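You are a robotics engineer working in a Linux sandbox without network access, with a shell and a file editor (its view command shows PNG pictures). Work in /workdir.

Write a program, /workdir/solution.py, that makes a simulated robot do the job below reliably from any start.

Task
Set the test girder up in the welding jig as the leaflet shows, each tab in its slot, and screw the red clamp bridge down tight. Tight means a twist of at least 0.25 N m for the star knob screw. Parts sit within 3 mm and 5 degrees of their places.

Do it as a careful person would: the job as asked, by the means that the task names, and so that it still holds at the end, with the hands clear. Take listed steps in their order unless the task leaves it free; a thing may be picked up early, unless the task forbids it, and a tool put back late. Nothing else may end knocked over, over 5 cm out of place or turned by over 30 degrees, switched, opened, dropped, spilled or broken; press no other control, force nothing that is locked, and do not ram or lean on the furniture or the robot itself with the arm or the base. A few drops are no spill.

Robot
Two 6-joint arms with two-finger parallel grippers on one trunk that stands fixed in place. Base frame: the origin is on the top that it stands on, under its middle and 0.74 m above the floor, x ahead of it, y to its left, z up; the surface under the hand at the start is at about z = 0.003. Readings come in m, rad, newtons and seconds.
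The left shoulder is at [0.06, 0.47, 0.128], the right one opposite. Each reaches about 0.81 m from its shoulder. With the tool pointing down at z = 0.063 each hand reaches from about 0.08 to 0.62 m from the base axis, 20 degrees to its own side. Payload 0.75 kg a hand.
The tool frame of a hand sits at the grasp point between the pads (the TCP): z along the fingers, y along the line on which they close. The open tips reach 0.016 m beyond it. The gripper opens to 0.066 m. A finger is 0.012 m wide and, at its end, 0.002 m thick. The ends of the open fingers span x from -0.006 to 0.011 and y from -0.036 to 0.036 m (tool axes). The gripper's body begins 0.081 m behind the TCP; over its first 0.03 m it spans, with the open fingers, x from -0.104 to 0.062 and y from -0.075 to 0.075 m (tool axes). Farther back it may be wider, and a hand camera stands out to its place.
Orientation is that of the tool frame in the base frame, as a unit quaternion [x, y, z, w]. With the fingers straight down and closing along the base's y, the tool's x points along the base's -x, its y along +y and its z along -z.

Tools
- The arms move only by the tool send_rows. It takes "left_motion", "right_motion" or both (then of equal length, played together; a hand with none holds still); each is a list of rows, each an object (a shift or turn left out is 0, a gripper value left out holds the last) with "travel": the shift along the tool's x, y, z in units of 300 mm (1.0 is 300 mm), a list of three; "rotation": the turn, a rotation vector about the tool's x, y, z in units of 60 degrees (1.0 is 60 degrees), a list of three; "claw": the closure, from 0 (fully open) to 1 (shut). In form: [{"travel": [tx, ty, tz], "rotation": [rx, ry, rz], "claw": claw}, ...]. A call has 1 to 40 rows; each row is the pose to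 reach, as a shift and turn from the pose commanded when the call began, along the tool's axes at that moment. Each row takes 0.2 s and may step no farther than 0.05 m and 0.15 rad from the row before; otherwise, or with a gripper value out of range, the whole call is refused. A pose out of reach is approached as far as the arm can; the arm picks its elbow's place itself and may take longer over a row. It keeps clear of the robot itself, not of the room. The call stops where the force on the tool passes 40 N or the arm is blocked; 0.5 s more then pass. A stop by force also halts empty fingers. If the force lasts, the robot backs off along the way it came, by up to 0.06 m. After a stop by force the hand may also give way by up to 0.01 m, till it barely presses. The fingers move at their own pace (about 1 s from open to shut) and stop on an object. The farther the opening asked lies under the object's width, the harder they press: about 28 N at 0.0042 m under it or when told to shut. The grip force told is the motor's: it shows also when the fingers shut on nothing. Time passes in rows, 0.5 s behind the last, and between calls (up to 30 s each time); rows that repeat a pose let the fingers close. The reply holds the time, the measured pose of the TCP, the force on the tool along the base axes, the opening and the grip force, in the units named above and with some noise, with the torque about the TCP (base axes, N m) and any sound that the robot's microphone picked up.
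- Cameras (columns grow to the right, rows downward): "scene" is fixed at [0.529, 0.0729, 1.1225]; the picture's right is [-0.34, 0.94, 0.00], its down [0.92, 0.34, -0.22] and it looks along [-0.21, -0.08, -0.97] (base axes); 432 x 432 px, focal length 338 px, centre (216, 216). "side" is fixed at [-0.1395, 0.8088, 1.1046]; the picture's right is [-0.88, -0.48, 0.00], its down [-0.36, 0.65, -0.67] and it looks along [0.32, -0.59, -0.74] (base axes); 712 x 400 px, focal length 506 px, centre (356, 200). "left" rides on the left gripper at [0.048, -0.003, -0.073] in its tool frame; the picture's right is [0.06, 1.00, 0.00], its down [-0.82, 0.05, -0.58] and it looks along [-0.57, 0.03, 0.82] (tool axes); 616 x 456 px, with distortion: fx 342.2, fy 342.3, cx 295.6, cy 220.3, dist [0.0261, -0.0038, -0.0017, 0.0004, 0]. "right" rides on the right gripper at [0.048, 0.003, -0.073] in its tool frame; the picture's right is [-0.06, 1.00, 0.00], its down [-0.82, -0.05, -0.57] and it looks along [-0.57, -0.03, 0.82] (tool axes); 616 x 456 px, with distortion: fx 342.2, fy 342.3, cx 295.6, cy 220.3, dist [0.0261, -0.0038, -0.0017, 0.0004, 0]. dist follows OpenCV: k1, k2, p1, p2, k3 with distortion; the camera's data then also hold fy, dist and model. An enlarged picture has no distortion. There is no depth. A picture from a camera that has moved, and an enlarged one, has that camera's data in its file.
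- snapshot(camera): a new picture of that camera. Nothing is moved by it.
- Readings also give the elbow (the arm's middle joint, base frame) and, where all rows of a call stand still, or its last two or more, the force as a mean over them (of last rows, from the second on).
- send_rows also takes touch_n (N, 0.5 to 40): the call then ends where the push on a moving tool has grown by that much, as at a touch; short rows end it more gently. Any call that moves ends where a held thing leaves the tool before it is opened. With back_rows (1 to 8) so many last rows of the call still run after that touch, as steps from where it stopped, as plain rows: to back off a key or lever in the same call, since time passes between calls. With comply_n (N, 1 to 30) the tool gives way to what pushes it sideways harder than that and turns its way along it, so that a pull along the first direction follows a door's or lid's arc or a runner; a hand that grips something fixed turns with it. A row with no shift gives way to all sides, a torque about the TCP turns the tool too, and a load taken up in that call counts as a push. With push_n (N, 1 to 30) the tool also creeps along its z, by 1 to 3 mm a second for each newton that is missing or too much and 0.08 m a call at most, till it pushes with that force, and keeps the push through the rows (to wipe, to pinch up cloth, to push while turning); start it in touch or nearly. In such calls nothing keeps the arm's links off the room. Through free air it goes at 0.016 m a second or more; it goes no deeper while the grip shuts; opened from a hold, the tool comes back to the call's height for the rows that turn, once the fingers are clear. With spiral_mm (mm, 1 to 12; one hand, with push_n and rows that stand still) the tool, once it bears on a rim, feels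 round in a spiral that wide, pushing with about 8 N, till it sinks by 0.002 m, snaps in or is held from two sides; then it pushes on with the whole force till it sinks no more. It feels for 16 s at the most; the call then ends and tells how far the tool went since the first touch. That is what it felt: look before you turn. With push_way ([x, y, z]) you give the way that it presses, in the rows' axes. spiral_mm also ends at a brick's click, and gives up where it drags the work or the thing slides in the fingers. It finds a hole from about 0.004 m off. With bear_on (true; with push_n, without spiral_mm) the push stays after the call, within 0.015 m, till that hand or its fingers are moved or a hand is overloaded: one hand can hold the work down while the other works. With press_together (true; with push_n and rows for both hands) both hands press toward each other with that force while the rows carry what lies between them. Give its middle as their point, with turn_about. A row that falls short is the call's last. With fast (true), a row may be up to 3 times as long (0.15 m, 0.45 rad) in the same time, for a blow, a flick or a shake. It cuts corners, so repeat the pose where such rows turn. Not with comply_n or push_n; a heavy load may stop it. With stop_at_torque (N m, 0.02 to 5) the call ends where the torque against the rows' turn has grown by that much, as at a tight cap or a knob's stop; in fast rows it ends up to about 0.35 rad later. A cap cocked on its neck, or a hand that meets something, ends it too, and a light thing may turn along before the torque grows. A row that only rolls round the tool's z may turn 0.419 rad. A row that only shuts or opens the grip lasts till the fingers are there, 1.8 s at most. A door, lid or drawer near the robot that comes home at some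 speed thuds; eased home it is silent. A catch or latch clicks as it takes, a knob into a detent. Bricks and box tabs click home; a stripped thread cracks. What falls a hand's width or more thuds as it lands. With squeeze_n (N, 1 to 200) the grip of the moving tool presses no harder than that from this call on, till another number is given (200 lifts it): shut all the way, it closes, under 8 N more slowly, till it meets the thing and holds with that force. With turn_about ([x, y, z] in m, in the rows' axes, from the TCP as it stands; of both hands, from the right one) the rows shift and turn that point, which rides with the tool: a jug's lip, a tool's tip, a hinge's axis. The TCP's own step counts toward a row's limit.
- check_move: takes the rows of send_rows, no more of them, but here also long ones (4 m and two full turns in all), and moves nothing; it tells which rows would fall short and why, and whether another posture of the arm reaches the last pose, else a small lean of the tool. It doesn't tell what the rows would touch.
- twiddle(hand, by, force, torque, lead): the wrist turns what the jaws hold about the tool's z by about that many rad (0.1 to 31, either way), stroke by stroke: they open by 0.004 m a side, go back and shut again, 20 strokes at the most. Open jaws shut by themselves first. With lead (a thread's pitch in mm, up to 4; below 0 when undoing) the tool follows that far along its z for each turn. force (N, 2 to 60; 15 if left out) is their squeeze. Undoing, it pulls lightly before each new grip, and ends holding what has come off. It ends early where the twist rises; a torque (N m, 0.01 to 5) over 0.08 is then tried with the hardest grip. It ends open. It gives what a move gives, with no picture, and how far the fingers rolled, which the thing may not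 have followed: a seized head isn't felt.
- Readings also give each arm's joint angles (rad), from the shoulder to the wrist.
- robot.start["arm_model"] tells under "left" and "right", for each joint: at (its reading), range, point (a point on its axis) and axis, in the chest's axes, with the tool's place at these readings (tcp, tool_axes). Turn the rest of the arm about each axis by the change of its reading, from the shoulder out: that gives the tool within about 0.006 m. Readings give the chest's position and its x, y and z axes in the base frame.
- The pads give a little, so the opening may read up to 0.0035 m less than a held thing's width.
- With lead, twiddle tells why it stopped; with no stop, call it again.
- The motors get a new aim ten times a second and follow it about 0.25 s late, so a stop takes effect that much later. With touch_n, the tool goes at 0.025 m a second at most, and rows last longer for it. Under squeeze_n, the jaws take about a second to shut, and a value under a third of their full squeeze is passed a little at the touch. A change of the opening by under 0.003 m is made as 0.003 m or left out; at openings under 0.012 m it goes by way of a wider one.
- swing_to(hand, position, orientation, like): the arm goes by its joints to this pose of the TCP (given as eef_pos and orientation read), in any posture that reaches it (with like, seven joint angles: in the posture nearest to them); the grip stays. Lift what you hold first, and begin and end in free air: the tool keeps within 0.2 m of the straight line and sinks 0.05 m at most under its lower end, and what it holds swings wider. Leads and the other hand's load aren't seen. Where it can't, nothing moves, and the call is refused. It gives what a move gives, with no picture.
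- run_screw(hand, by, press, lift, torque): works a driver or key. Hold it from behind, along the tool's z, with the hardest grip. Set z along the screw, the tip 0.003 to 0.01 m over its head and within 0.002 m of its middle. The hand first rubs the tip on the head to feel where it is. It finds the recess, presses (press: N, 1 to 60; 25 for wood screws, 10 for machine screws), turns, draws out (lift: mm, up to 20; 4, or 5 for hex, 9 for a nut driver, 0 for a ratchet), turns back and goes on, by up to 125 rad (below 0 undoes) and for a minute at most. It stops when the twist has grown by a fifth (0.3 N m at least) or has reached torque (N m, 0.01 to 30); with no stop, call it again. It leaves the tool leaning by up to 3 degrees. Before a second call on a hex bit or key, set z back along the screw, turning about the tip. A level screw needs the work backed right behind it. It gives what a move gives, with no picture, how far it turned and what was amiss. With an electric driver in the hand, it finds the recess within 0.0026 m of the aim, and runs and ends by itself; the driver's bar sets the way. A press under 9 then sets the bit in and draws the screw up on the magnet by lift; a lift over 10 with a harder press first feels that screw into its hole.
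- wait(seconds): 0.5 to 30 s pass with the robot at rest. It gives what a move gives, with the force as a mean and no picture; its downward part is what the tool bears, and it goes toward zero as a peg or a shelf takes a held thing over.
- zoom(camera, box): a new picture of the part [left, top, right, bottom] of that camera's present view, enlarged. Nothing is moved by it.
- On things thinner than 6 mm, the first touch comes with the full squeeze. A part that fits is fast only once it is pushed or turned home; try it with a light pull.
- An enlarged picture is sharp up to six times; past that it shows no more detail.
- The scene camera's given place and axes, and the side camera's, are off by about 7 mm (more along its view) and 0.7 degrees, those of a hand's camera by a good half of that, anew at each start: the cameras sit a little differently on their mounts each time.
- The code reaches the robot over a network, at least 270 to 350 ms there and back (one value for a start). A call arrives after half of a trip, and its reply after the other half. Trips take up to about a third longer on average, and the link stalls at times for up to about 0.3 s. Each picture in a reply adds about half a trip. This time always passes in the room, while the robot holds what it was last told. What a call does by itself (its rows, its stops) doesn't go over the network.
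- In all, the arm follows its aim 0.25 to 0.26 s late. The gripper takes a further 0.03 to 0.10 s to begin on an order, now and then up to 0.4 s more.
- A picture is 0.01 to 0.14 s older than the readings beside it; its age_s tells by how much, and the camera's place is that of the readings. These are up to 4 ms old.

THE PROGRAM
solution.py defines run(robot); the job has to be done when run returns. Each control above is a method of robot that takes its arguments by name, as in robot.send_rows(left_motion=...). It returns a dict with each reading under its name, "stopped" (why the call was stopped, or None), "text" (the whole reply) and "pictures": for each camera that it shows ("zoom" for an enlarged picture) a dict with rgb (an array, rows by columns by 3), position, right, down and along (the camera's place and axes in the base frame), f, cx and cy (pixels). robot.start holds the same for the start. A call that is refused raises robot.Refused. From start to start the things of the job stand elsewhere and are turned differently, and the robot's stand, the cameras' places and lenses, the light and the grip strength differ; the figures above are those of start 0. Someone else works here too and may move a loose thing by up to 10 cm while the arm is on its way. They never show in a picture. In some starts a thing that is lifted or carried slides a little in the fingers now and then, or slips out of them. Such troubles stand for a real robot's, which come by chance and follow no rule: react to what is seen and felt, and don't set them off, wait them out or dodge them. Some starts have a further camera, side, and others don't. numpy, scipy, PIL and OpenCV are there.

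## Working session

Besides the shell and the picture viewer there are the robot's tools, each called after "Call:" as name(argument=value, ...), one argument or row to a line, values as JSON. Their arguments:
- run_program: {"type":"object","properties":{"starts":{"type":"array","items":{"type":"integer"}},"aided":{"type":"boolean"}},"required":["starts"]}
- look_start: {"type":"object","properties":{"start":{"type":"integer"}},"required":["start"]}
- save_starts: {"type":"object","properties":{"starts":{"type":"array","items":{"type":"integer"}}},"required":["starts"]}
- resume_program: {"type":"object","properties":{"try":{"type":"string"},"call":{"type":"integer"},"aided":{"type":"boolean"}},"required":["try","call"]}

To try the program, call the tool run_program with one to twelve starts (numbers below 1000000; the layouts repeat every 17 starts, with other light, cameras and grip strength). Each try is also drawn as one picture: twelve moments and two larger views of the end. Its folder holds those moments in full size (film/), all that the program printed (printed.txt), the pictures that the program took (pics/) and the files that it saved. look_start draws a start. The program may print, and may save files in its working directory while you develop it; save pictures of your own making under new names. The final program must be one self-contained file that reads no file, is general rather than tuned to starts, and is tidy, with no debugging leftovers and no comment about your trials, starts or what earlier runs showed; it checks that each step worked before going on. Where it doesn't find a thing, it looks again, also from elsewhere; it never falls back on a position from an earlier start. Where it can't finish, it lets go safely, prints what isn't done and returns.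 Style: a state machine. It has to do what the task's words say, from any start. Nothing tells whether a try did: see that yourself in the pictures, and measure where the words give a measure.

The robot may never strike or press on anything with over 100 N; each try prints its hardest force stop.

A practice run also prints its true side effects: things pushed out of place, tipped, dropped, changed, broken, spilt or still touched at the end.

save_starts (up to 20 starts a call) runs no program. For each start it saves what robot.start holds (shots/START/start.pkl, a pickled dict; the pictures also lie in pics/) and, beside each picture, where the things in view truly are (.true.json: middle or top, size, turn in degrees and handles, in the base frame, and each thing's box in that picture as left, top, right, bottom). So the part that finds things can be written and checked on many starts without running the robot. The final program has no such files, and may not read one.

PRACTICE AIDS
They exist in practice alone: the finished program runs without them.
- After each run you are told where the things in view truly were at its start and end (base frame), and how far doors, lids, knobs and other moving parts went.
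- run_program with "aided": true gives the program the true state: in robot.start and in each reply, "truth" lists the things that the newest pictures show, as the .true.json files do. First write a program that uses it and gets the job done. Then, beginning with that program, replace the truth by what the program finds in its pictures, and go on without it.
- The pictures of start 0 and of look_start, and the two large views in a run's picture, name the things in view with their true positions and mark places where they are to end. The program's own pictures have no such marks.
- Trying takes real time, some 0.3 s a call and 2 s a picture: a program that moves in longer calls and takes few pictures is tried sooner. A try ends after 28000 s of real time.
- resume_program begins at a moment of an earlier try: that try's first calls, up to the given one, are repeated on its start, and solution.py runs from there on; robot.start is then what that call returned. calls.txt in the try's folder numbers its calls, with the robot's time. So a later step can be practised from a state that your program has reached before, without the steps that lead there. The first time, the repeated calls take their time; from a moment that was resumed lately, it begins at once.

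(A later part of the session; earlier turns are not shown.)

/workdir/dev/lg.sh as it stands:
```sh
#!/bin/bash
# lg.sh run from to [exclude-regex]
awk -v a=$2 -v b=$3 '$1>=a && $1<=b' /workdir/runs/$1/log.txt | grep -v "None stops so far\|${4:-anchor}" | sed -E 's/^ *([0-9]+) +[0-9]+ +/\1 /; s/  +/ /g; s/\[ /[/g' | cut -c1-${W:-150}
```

View /tmp/s.png

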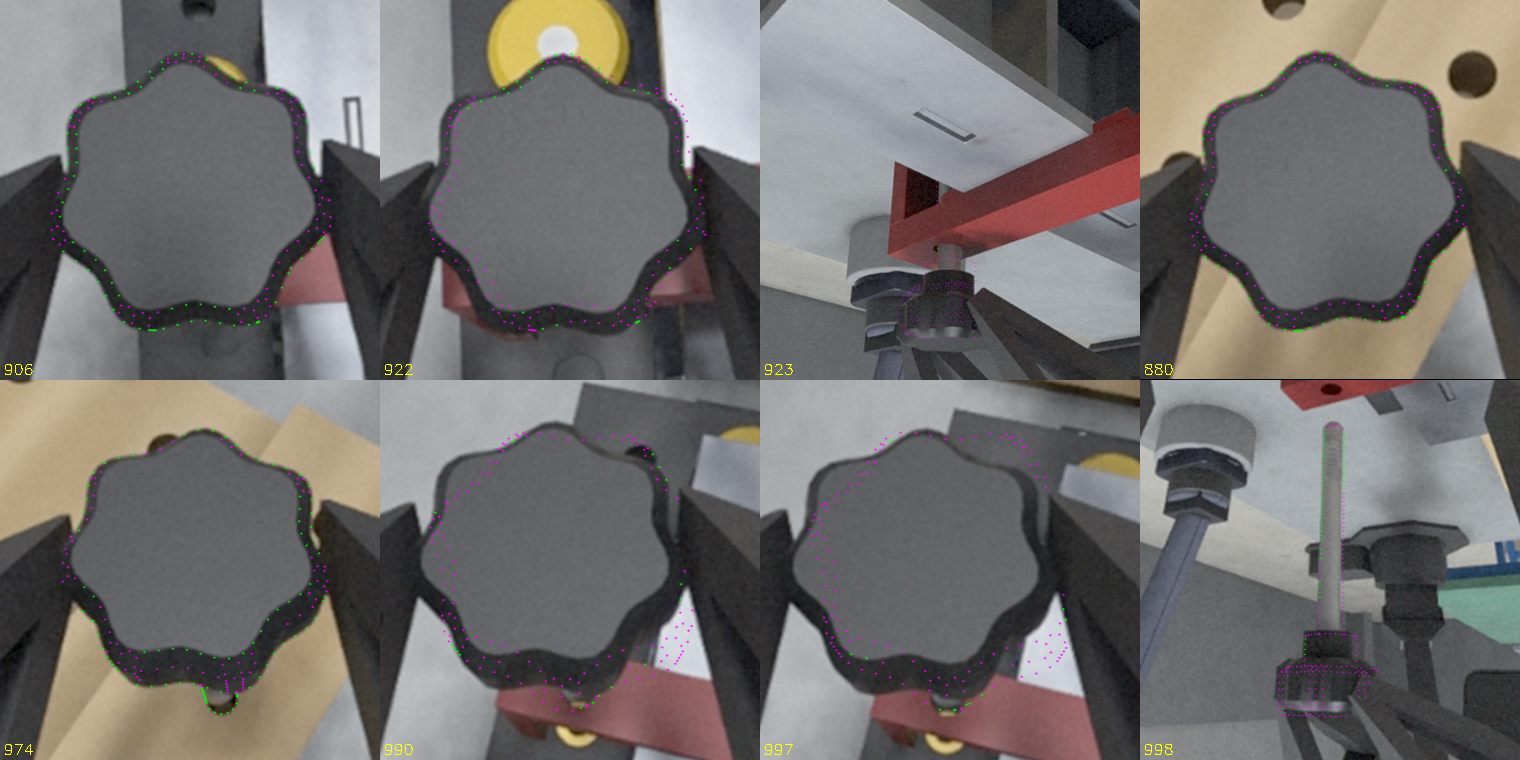

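```bash
cd /workdir; W=150 dev/lg.sh 028_start103 975 998 "claw\|follow" | grep -v "GAUGE\|==" ; python dev/show.py 028_start103 3 500 990:anchor:full 991:anchor:full 998:anchor:full
```

```text
977 anchor right jig OK s0.62 a185 st2.6 [-3.2 0.7 -0.4] [-0.2 -0.5 0.1]°
978 anchor left jig OK s0.58 a253 st4.7 [-1.4 -2.3 0.5] [-0. -0.1 0.1]°
978 track r+l clamp bridge True g0 m117 s0.57 a131 st1.1 [0.3 0.1 -0. ] [-0. -0. -0.3]° at [275.2 144.3 108.5] 
978 track r+l star knob screw True g0 m13/13/9/10 s0.42 a60 st3.9 [-0.5 -0.4 -2.7] [0.2 -0.3 1.6]° at [219. 149. 247.9] 
982 anchor right jig OK s0.70 a219 st0.5 [0.6 0. 0.3] [-0. 0.1 0. ]°
983 anchor left jig OK s0.63 a307 st3.4 [0.1 -1. 1. ] [0.4 -0.1 -0. ]°
983 track r+l clamp bridge True g0 m156 s0.63 a156 st1.2 [0.1 0.2 0. ] [0.1 -0. -0.1]° at [275.3 144.4 108.5] 
983 track r+l star knob screw True g0 m14/14/13/13 s0.42 a62 st3.9 [0.7 -2. 0.7] [0.7 1.4 9.5]° at [229.3 143. 235.1] 
987 anchor right jig OK s0.66 a205 st0.8 [-0.8 0.5 -0. ] [-0.1 -0.1 -0. ]°
988 anchor left jig OK s0.64 a276 st1.6 [0.1 -0.1 0.7] [0.1 -0. -0. ]°
988 track r+l clamp bridge True g0 m123 s0.60 a130 st1.1 [0.1 0.3 0. ] [0.1 -0. -0.1]° at [275.4 144.7 108.5] 
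988 track r+l star knob screw True g0 m14/12/9/9 s0.41 a52 st2.5 [-0.2 -1.5 -0.7] [0.5 0.4 -23.1]° at [226.5 144.7 235.1] 
990 anchor right jig OK s0.66 a202 st0.2 [-0.1 0.2 0. ] [-0. -0. 0.]°
991 anchor left jig OK s0.65 a284 st0.7 [0. 0.1 0.2] [0.1 -0. -0. ]°
991 track r+l clamp bridge True g0 m121 s0.59 a129 st1.3 [0. 0.4 0. ] [0.1 -0. -0.1]° at [275.4 145.1 108.5] 
991 track r+l star knob screw True g0 m15/10/6/6 s0.41 a53 st1.9 [-0.7 -0.2 -0.6] [-0.3 0. -11.7]° at [225.9 146.9 236.4] 
993 advance right 2 short 68.3 miss [-1.1 0.2 68.3] [0.5 -0.4 0.1]° w38.4 F [4. 10. 1.]
994 anchor right jig OK s0.66 a202 st0.1 [-0. 0.2 0.1] [-0. -0. 0.]°
995 anchor left jig OK s0.67 a336 st0.6 [0.1 0.3 0.1] [0. -0. 0.]°
995 track r+l clamp bridge True g0 m149 s0.61 a153 st1.3 [-0. 0.3 0.1] [0.1 -0. -0.1]° at [275.4 145.4 108.6] 
995 track r+l star knob screw True g0 m21/17/14/14 s0.42 a59 st1.8 [-0.7 -0.4 -0.4] [-0.2 0.4 1.3]° at [224.6 146.7 231. ] 
997 anchor right jig OK s0.62 a203 st0.8 [0.4 -1. -0.2] [0.1 0.1 -0. ]°
998 anchor left jig OK s0.68 a296 st0.8 [-0. 0.4 0. ] [-0. -0. -0.]°
998 track r+l clamp bridge True g0 m123 s0.59 a132 st1.4 [0. 0.4 0.1] [0.1 -0. -0.1]° at [275.4 145.8 108.6] 
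998 track r+l star knob screw False g0 m1/1/-3/-3 s0.36 a50 st2.7 at [227.4 146.3 253.9] 
998 !! TROUBLE the star knob screw is not where it should be in the fingers
```

View /tmp/s.png

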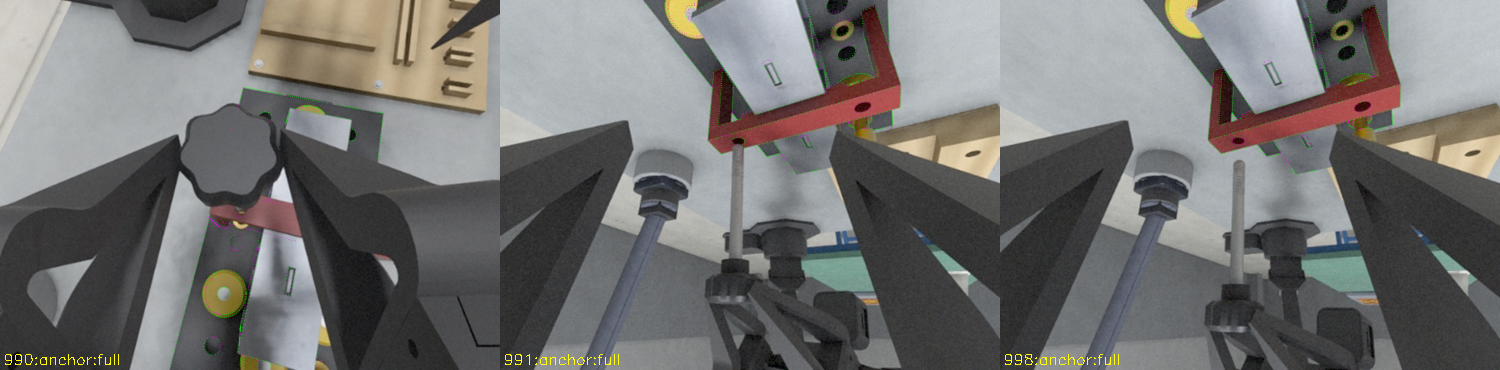

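```bash
cd /workdir; W=165 dev/lg.sh 028_start106 744 870 "anchor\|claw\|follow\|flange\|== line_up" | grep -v "track l \(end\|web\)" | head -64
```

```text
745 == carry 
746 track l stiffener True g0 m3 s0.50 a13 st0.5 [0. 0.3 -0.1] [0.3 -0.1 0. ]° at [392.1 297.5 67.1] ERR [0.4 0.2 -0.7] tilt 1/1
746 HOLD [-0.2 -0.3 -0.6] [-0.2 -0.1 0. ]°
751 track l+r stiffener True g0 m56/53/50/49 s0.61 a68 st1.4 [0.2 -0. -0.2] [-0.7 0.1 -0.7]° at [328.2 141.4 76.2] ERR [0.1 0.3 0.4] tilt 0/1
751 GAUGE toes [1.7 -0.1 36.7] turn [-0.4 0.3 -0.5] hold [-1.4 0.6 0.2] [0.1 -0.7 0.7]°
756 track l+r stiffener True g0 m29/28/24/24 s0.49 a53 st1.8 [-0.4 1.5 -0.2] [0.3 0.1 -0. ]° at [326.7 142.4 59.2] ERR [0.6 0.3 0.4] tilt 0/1
756 GAUGE toes [0.3 1.4 19.7] turn [0.5 0.2 -0. ] hold [1.2 -0.5 0.5] [0.2 0.5 0.1]°
760 track l+r stiffener True g0 m29/23/21/20 s0.49 a51 st0.7 [0.1 0.3 0.3] [-0.1 -0.3 -0. ]° at [326.1 141.8 58.8] ERR [-0. 0.7 0.1] tilt 0/0
760 GAUGE toes [-0.2 0.6 19.3] turn [0.1 0.1 -0.1] hold [0.1 -0.1 0.3] [-0.1 -0. 0.1]°
760 == insert 
762 advance left 2 short 12.1 miss [1.2 0.1 12.1] [-0.1 -0.1 0. ]° w4.0 F [2. -2. 17.]
764 track l+r stiffener True g0 m49/42/36/39 s0.61 a61 st1.4 [-0.4 0.2 0.6] [-0.2 0.7 0.4]° at [327.1 141. 51.7] ERR [0. 0.9 -0. ] tilt 1/1
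764 GAUGE toes [0.4 -0.3 12.2] turn [-0.2 0.8 0.3] hold [0. -0.6 -0.3] [0.8 -0.1 -0.4]°
767 track l+r stiffener True g0 m38/34/32/30 s0.55 a55 st1.3 [0.8 0.2 0.3] [0.1 -0.9 -0.1]° at [327.2 141.7 60.6] ERR [0.1 0.6 -0.2] tilt 0/0
767 GAUGE toes [0.8 0.6 21.1] turn [0.2 0.1 0.3] hold [-0.1 0.9 -0.3] [-0.8 0.1 0.1]°
770 track l+r stiffener True g0 m28/25/22/21 s0.49 a50 st0.8 [-0.2 0.3 -0. ] [-0.1 -0. -0.3]° at [326.3 140.6 59.2] ERR [0.2 0.5 0.4] tilt 0/0
770 GAUGE toes [-0. -0.8 19.6] turn [-0.2 0.1 -0.3] hold [-0.4 -0.4 0.7] [0.1 -0.1 0.2]°
770 == insert 
772 advance left 2 short 11.9 miss [0.5 0.7 11.9] [-0.3 -0.3 0.2]° w4.0 F [-1. -1. 15.]
773 call send_rows {'push_n': 7, 'push_way': [-0.0, -0.01, 1.0], 'spiral_mm': 2.5} stopped in row 3 (left hand): it sank and bears again, or is held from two sides; 
774 sync left OK [-0.2 -0.1 0. ] [-0.1 0.1 0. ]°
776 track l+r stiffener True g0 m34/33/32/29 s0.56 a52 st2.7 [0.3 2.2 1.4] [1.6 -0.1 0.6]° at [325.4 145.2 40.1] ERR [0.4 0.1 0.3] tilt 2/1
776 GAUGE toes [-0.4 4.7 0.6] turn [1.2 -0.6 0.8] hold [2. 0.1 -1.4] [-0.1 1.7 -0.5]°
776 == release 
779 == verify 
781 track l+r web None g0 m-inf/-inf/-inf s0.00 a0 st0.0 at [220.9 -150.4 66. ] ERR [-0. -0.2 0. ] tilt 0/0
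781 track l+r stiffener None g0 m-inf/-inf/-inf s0.00 a0 st0.0 at [205.5 -177.7 65.5] ERR [0.5 0.5 -0.3] tilt 0/0
781 track l+r stiffener None g0 m-inf/-inf/-inf s0.00 a0 st0.0 at [236.5 -121.6 65.5] ERR [-0.4 0.5 -0.3] tilt 0/0
781 track l+r stiffener None g0 m-inf/-inf/-inf s0.00 a0 st0.0 at [204.9 -122. 65.5] ERR [0.1 0.2 -0.3] tilt 0/0
781 track l+r stiffener False g0 m-47 s0.14 a15 st0.7 at [325.4 145.3 40.3] ERR [-0.6 11.2 5.5] tilt 23/1
784 track l stiffener True g1 m-13/6 s0.56 a19 st2.6 [-0.2 -1. 0.4] [4.4 -6.5 0.2]° at [321.9 142. 40.3] ERR [-3.8 8.1 5.6] tilt 23/9
784 VERIFY stiffener not seated [-0.7 3.6 1.1] [5.6 -7.2 1. ]°
784 == choose 
784 == inspect right stiffener [322. 142. 40.] -> jig [16. -28. 6.] lean 46/40 cost 1.2
786 track r end plate True g0 m14 s0.66 a21 st0.3 [0.2 0.1 0. ] [0. -0. 0.8]° at [393.9 73.6 39.9] ERR [0.6 0.3 0.1] tilt 0/0
786 track r end plate True g0 m13 s0.60 a20 st0.3 [0.2 0.5 0. ] [0.1 -0.1 0.2]° at [393.9 118.8 39.7] ERR [0.8 0.4 -0. ] tilt 0/0
786 track r stiffener False g0 m-19/-21 s0.05 a1 st0.3 at [321.9 142. 40.3] ERR [-3.8 8.1 5.6] tilt 23/9
792 find 3 stiffener 14.4s
792 cpu 15 s
792 == choose 
792 == search 
803 find 1 stiffener 23.7s
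805 find 1 stiffener 4.0s
807 find 1 stiffener 3.8s
809 find 1 stiffener 3.6s
811 find 1 stiffener 2.8s
813 find 1 stiffener 4.1s
815 find 1 stiffener 3.7s
817 find 1 stiffener 4.3s
819 find 1 stiffener 3.4s 0.41[743. -724. 32.] t90 ERR [537.3 -548.8 -31.4] tilt 0/90
819 cpu 56 s
819 == choose 
819 == inspect right stiffener [743. -724. 32.] -> jig [16. -28. 6.] lean 50/-1 cost 15.7
823 find 2 stiffener 4.4s
823 == choose 
823 == search 
834 find 1 stiffener 22.6s
836 find 1 stiffener 3.8s
838 find 1 stiffener 3.6s
840 find 1 stiffener 3.5s
842 find 1 stiffener 2.5s
844 find 1 stiffener 3.8s
846 find 1 stiffener 3.5s
848 find 1 stiffener 5.8s
```

```bash
cd /workdir; ls runs/028_start106/fit | awk -F_ '$1>=786 && $1<=792' | tr '\n' ' '; python dev/show.py 028_start106 4 380 775 776 781:raw 784 786:raw 788:find:full 790:find:full 792:find:full
```

```text
0786_anchor.pkl 0786_track_flange.pkl 0786_track_plate.pkl 0786_track_stiffener.pkl 0788_anchor.pkl 0788_find_stiffener.pkl 0790_anchor.pkl 0790_find_stiffener.pkl 0792_anchor.pkl 0792_find_stiffener.pkl 
```

View /tmp/s.png

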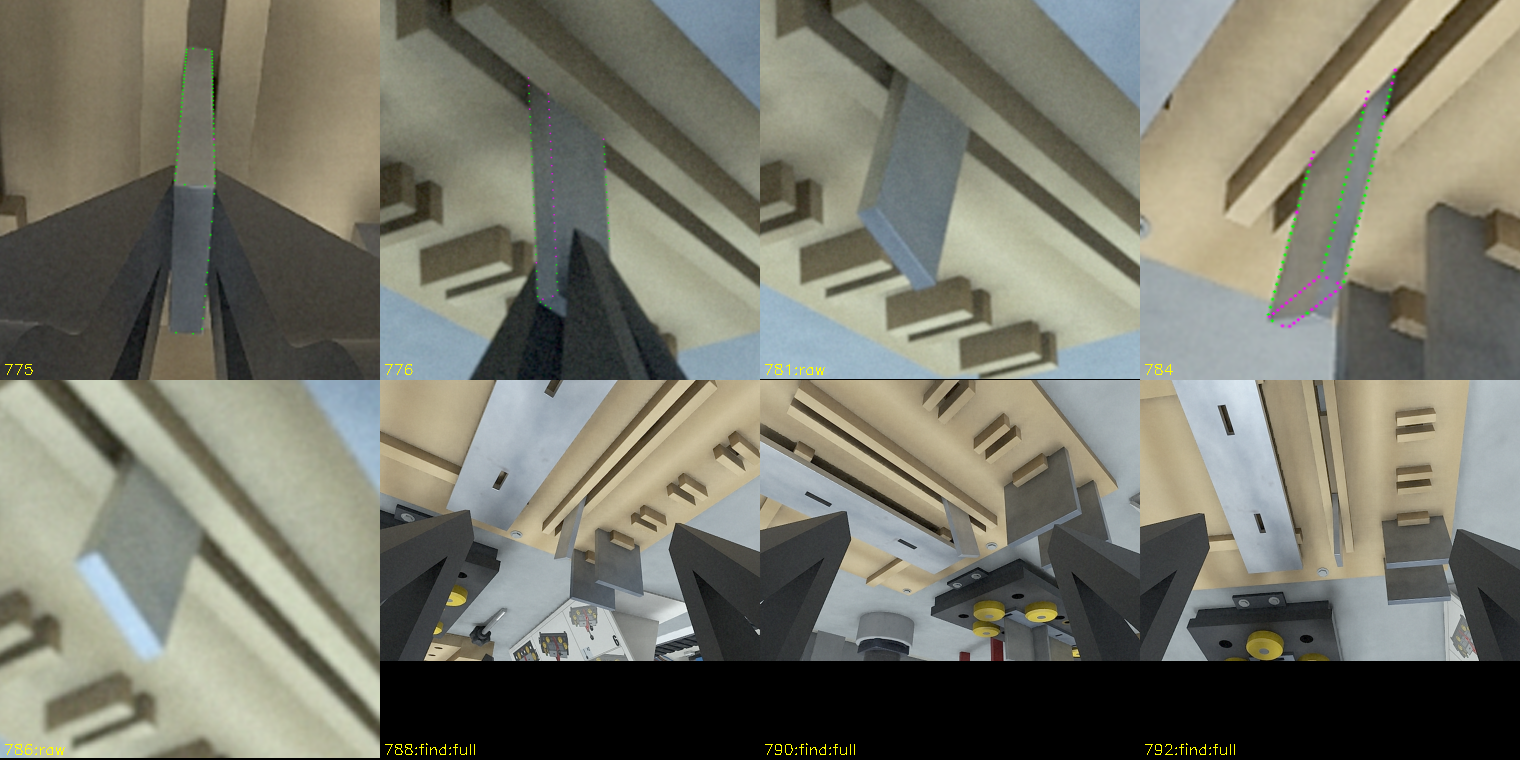

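```bash
cd /workdir; python -c "import cv2; print(cv2.__version__, hasattr(cv2,'createLineSegmentDetector'))"; for r in runs/01[57]_* runs/02[2378]_*; do grep -A1 -E "track [lr+]+ [a-z ]+ True g[123] m[-0-9]+/[-0-9]+/[-0-9]+/[-0-9]+ " $r/log.txt | grep " track " | sed -E "s/^ *([0-9]+) +[0-9]+ +track/${r: -3} \1/; s/  +/ /g; s/\[ /[/g; s/ at \[[^]]*\]//; s/True //; s/ st[0-9.]+//; s/star knob //" | cut -c1-135; done | head -60
```

```text
4.12.0 True
t56 214 r+l stop disc g1 m-61/109/104/106 s0.61 a125 [0.7 -1.6 -3.9] [-2.3 -1.6 -0. ]° ERR [-0.4 -0.3 0.5] tilt 4/4
t58 397 l web g2 m45/41/76/38 s0.70 a83 [-0.2 -0.3 0.7] [0.2 0. 0.1]° ERR [0.3 -0.3 -1.8] tilt 0/0
t58 421 l+r web g1 m98/115/87/47 s0.56 a135 [0.2 0.3 0.1] [0. 0. 0.]° ERR [-0.1 0.1 -0.1] tilt 0/0
t58 468 l+r stiffener g1 m28/32/3/-3 s0.51 a52 [-0. 0.7 -0. ] [-0.7 0.3 -179.9]° ERR [-0.5 0.1 0.1] tilt 0/0
t58 506 l+r stiffener g1 m33/39/-1/33 s0.54 a56 [0.5 0.2 -0.1] [-0.2 -0.6 0.1]° ERR [0.2 -0.1 0.1] tilt 0/0
t58 545 l+r stiffener g1 m39/46/-0/-11 s0.58 a59 [0. 0.5 -0. ] [0.3 0.2 -179.6]° ERR [0.3 0.1 -0. ] tilt 0/0
t58 585 l+r stiffener g1 m13/21/-15/-11 s0.44 a49 [-0. -0.4 0.2] [-0.4 0. -0. ]° ERR [-0.1 -0. 0. ] tilt 0/0
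t58 622 l+r end plate g1 m107/117/13/2 s0.68 a115 [-0.1 -0.1 0. ] [-0.1 0.2 -0.2]° ERR [0.2 0.2 0.1] tilt 0/0
t58 668 l+r end plate g1 m99/107/90/83 s0.67 a109 [-0.5 0.3 -2.4] [0.2 1.3 179.9]° ERR [0.4 0.5 -0.1] tilt 0/0
t64 163 r+l stop disc g1 m93/102/97/99 s0.59 a121 [0.2 0.3 -4.2] [0.3 -0.4 0. ]° 
t64 317 r+l stop disc g1 m90/93/92/91 s0.58 a117 [0.5 0.5 -0.1] [5.2 0.5 0.1]° ERR [-0.3 0.4 -0. ] tilt 6/6
t64 325 r+l stop disc g1 m92/100/95/97 s0.58 a122 [0.5 0.6 -4. ] [-1. -0.1 0. ]° ERR [0.3 -0.5 0.6] tilt 1/1
t69 183 r+l stop disc g1 m105/108/106/105 s0.61 a123 [-0.7 0.2 0.6] [1.6 5.5 0. ]° 
t70 410 l+r web g1 m162/171/156/156 s0.65 a170 [0.1 0.2 -0.1] [0. 0. -0.]° ERR [-0.1 0.3 -0.1] tilt 0/0
t70 447 l+r stiffener g1 m53/61/8/11 s0.57 a74 [0.1 -0. 0.1] [0.1 0.2 -179.7]° ERR [0.1 -0.1 0. ] tilt 0/0
t70 484 l+r stiffener g1 m56/65/21/15 s0.61 a73 [-0.2 0.2 0.9] [-0.6 0. 0.2]° ERR [0.4 -0.3 0. ] tilt 0/0
t70 520 l+r stiffener g1 m20/29/3/-3 s0.46 a52 [0. 0.3 0.1] [-0.4 -0.1 0.2]° ERR [0.3 -0. -0.1] tilt 0/0
t70 557 l+r stiffener g1 m63/68/15/14 s0.67 a69 [-0. 0.3 -0. ] [0.5 0.6 -179.7]° ERR [0.4 -0.1 -0. ] tilt 0/0
t70 592 l+r end plate g1 m119/129/28/114 s0.71 a121 [0. 0.2 0.1] [-0.4 0.1 -0. ]° ERR [0.2 0.1 0.2] tilt 0/0
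t70 630 l+r end plate g1 m103/117/99/96 s0.67 a117 [0. 0.1 -0.6] [-1. -0.2 -0. ]° ERR [0.3 0.4 0. ] tilt 0/0
t70 695 r+l clamp bridge g1 m268/273/272/270 s0.72 a258 [1.8 -1.2 3.1] [0.2 0.1 -0. ]° 
t70 759 r+l screw g1 m84/89/87/86 s0.59 a114 [-1. -2.7 1. ] [-4.5 2.1 -1. ]° 
t71 448 l+r web g1 m150/160/145/143 s0.63 a164 [-0. 0.1 -0.1] [0.1 -0.1 0.1]° ERR [-0.4 0.3 -0.1] tilt 0/0
t71 485 l+r stiffener g1 m32/41/32/8 s0.52 a59 [-0.1 -0.1 0.1] [-0.9 0.2 -0.3]° ERR [-0.4 0.3 -0. ] tilt 0/0
t71 520 l+r stiffener g1 m47/55/46/12 s0.58 a66 [-0.1 0.3 -0.3] [-0.3 0. 0.1]° ERR [-0.1 0.2 -0. ] tilt 0/0
t71 556 l+r stiffener g1 m38/45/6/6 s0.58 a58 [0. 0.8 -0.2] [-0.3 0.3 180. ]° ERR [0.3 0.4 0. ] tilt 0/0
t71 592 l+r stiffener g1 m48/55/11/8 s0.62 a63 [0. 0.3 -0. ] [0.3 0.1 -179.9]° ERR [-0.1 0. 0. ] tilt 0/0
t71 634 l+r end plate g1 m103/113/99/97 s0.67 a112 [-0.1 0.3 -0. ] [0. 0.1 -0.1]° ERR [0.1 0.4 0.2] tilt 0/0
t71 675 l+r end plate g1 m119/124/15/5 s0.68 a121 [-0.1 0.2 -0.1] [-0.2 0.2 -0.2]° ERR [-0.2 0.6 0. ] tilt 0/0
t71 697 l+r top flange g1 m199/214/209/211 s0.72 a204 [0.1 0.1 -5.2] [-0.5 -0.2 0.3]° ERR [-0.4 0.1 0.1] tilt 0/0
t71 723 r clamp bridge g1 m42/55/46/53 s0.72 a63 [-4. 2.1 -5.1] [-0.8 -0.9 0. ]° 
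t86 194 r+l stop disc g1 m133/136/136/134 s0.71 a136 [0.9 2. 2.7] [0.5 -0.1 0. ]° 
t86 369 r+l brass stud g1 m15/66/64/64 s0.47 a118 [0.4 -3.4 -0.7] [-0.1 -0.2 0. ]° 
t89 397 l+r bottom flange g1 m365/368/365/365 s0.82 a309 [0.2 3.3 -0.2] [0.3 0.1 0.2]° 
t89 516 l bottom flange g1 m125/131/127/128 s0.74 a129 [-0.2 0.3 -3.9] [0.6 -0.3 0.2]° 
t89 516 r bottom flange g0 m207/204 s0.81 a175 [0.2 0.3 -0.2] [0.1 0.2 -0.1]° 
t93 224 r+l stop disc g1 m97/101/97/99 s0.63 a115 [1. 3.3 0.2] [1.1 0.2 0. ]° 
t22 134 l+r end plate g3 m18/8/5/22 s0.70 a24 [-0.2 0.2 -1.3] [-0.2 -9.6 179.7]° ERR [-0.1 4. 0.1] tilt 0/6
t30 99 r clamp bridge g1 m74/92/88/90 s0.85 a85 [-2.4 -1.8 5.9] [-0.4 1.6 0.3]° 
t30 196 l+r end plate g1 m132/141/4/126 s0.73 a130 [-0.2 -0. -0.1] [-0.2 0.2 0.2]° ERR [-0.6 0.8 -0.1] tilt 0/0
t70 136 r web g1 m72/75/18/72 s0.74 a78 [2.3 0.9 -4.8] [-2.4 -1.7 -1.5]° ERR [-0.4 2.6 -7.6] tilt 45/43
t70 138 r web g3 m-28/-0/9/37 s0.67 a56 [-9. 30.1 -1.1] [-1.9 0.7 3.6]° ERR [-5.3 38.2 3.8] tilt 83/84
t70 178 r web g1 m-31/74/39/72 s0.79 a81 [-0.2 5.6 -3.5] [-1.9 -7.9 -7.7]° ERR [-0.5 -0.8 0.1] tilt 134/46
t70 194 l web g1 m70/78/35/76 s0.73 a80 [0.8 3.8 3.9] [-0.6 0.3 0. ]° ERR [-6. -1.3 -0.4] tilt 135/45
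t70 198 l+r web g2 m-59/-27/17/-42 s0.43 a89 [2.5 -0.2 11. ] [5.3 -0.6 0.9]° ERR [-0.8 1.6 4. ] tilt 178/5
t70 202 l+r web g1 m96/110/106/107 s0.63 a140 [2.4 -4.3 -3.5] [-0.8 0.4 -0.9]° ERR [0.1 -0.3 -0.5] tilt 180/1
t70 257 l+r web g1 m57/59/47/47 s0.49 a95 [0.9 -0.5 -59.4] [-1.1 -179.5 -1.2]° ERR [1. 2.9 -0.3] tilt 180/1
t70 313 l+r end plate g1 m144/154/140/140 s0.73 a140 [-0.4 -0. -0.2] [0.1 0.5 -0. ]° ERR [0.8 -0.6 0.1] tilt 0/0
102 381 l+r web g1 m158/169/-5/154 s0.61 a178 [-0.2 -0.1 -0.2] [-0. 0.1 0. ]° ERR [-0.3 0.7 -0. ] tilt 0/0
102 418 l+r stiffener g1 m35/43/33/16 s0.53 a61 [-0.6 0.6 -0.6] [-0. 0.2 0.2]° ERR [-0.1 -0.1 -0.1] tilt 0/0
102 450 l+r stiffener g1 m12/16/11/6 s0.54 a36 [-0.1 0.2 4.7] [1.1 -0.1 1. ]° ERR [-0.1 1.6 3.8] tilt 1/1
103 194 r+l stop disc g1 m105/110/108/107 s0.66 a119 [-1.8 -0.9 2.1] [-2.4 2. 0. ]° ERR [-0.3 -0. -0.3] tilt 2/2
103 272 r+l stop disc g1 m87/96/93/92 s0.62 a110 [0.3 4.4 0.6] [0.4 0.3 -0. ]° ERR [0.3 0.4 -0.2] tilt 0/1
103 355 r+l screw g1 m32/38/37/36 s0.48 a78 [-1.1 -0.1 0.9] [-3.9 4.5 3.6]° 
103 522 l+r web g1 m99/112/98/98 s0.55 a136 [-0.2 0.4 -0.2] [-0. 0.3 -180. ]° ERR [-0.1 0.1 -0.2] tilt 0/0
103 542 l+r stiffener g1 m52/60/58/57 s0.64 a72 [-0.1 -0.1 -3.2] [-0.2 0.3 0.1]° ERR [0.4 -0.2 -0.2] tilt 1/1
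103 567 l+r stiffener g1 m34/40/33/2 s0.51 a60 [-0.3 0.5 -0.3] [-0.2 0.2 0.2]° ERR [0.3 -0.3 0. ] tilt 0/0
103 645 l+r stiffener g1 m15/23/-12/-13 s0.44 a50 [0. 0.1 -0.1] [-0.4 -0.1 -0. ]° ERR [-0.4 -0.3 -0. ] tilt 0/0
103 695 l+r stiffener g1 m40/47/2/-5 s0.58 a59 [-0.5 0.2 0.1] [-2.1 0.9 180. ]° ERR [-0.3 -0.2 -0. ] tilt 0/1
103 734 l+r end plate g1 m104/112/-13/93 s0.66 a114 [-0. 0.3 -0.2] [-0.4 0. 0.1]° ERR [0.2 0.2 0. ] tilt 0/0
```

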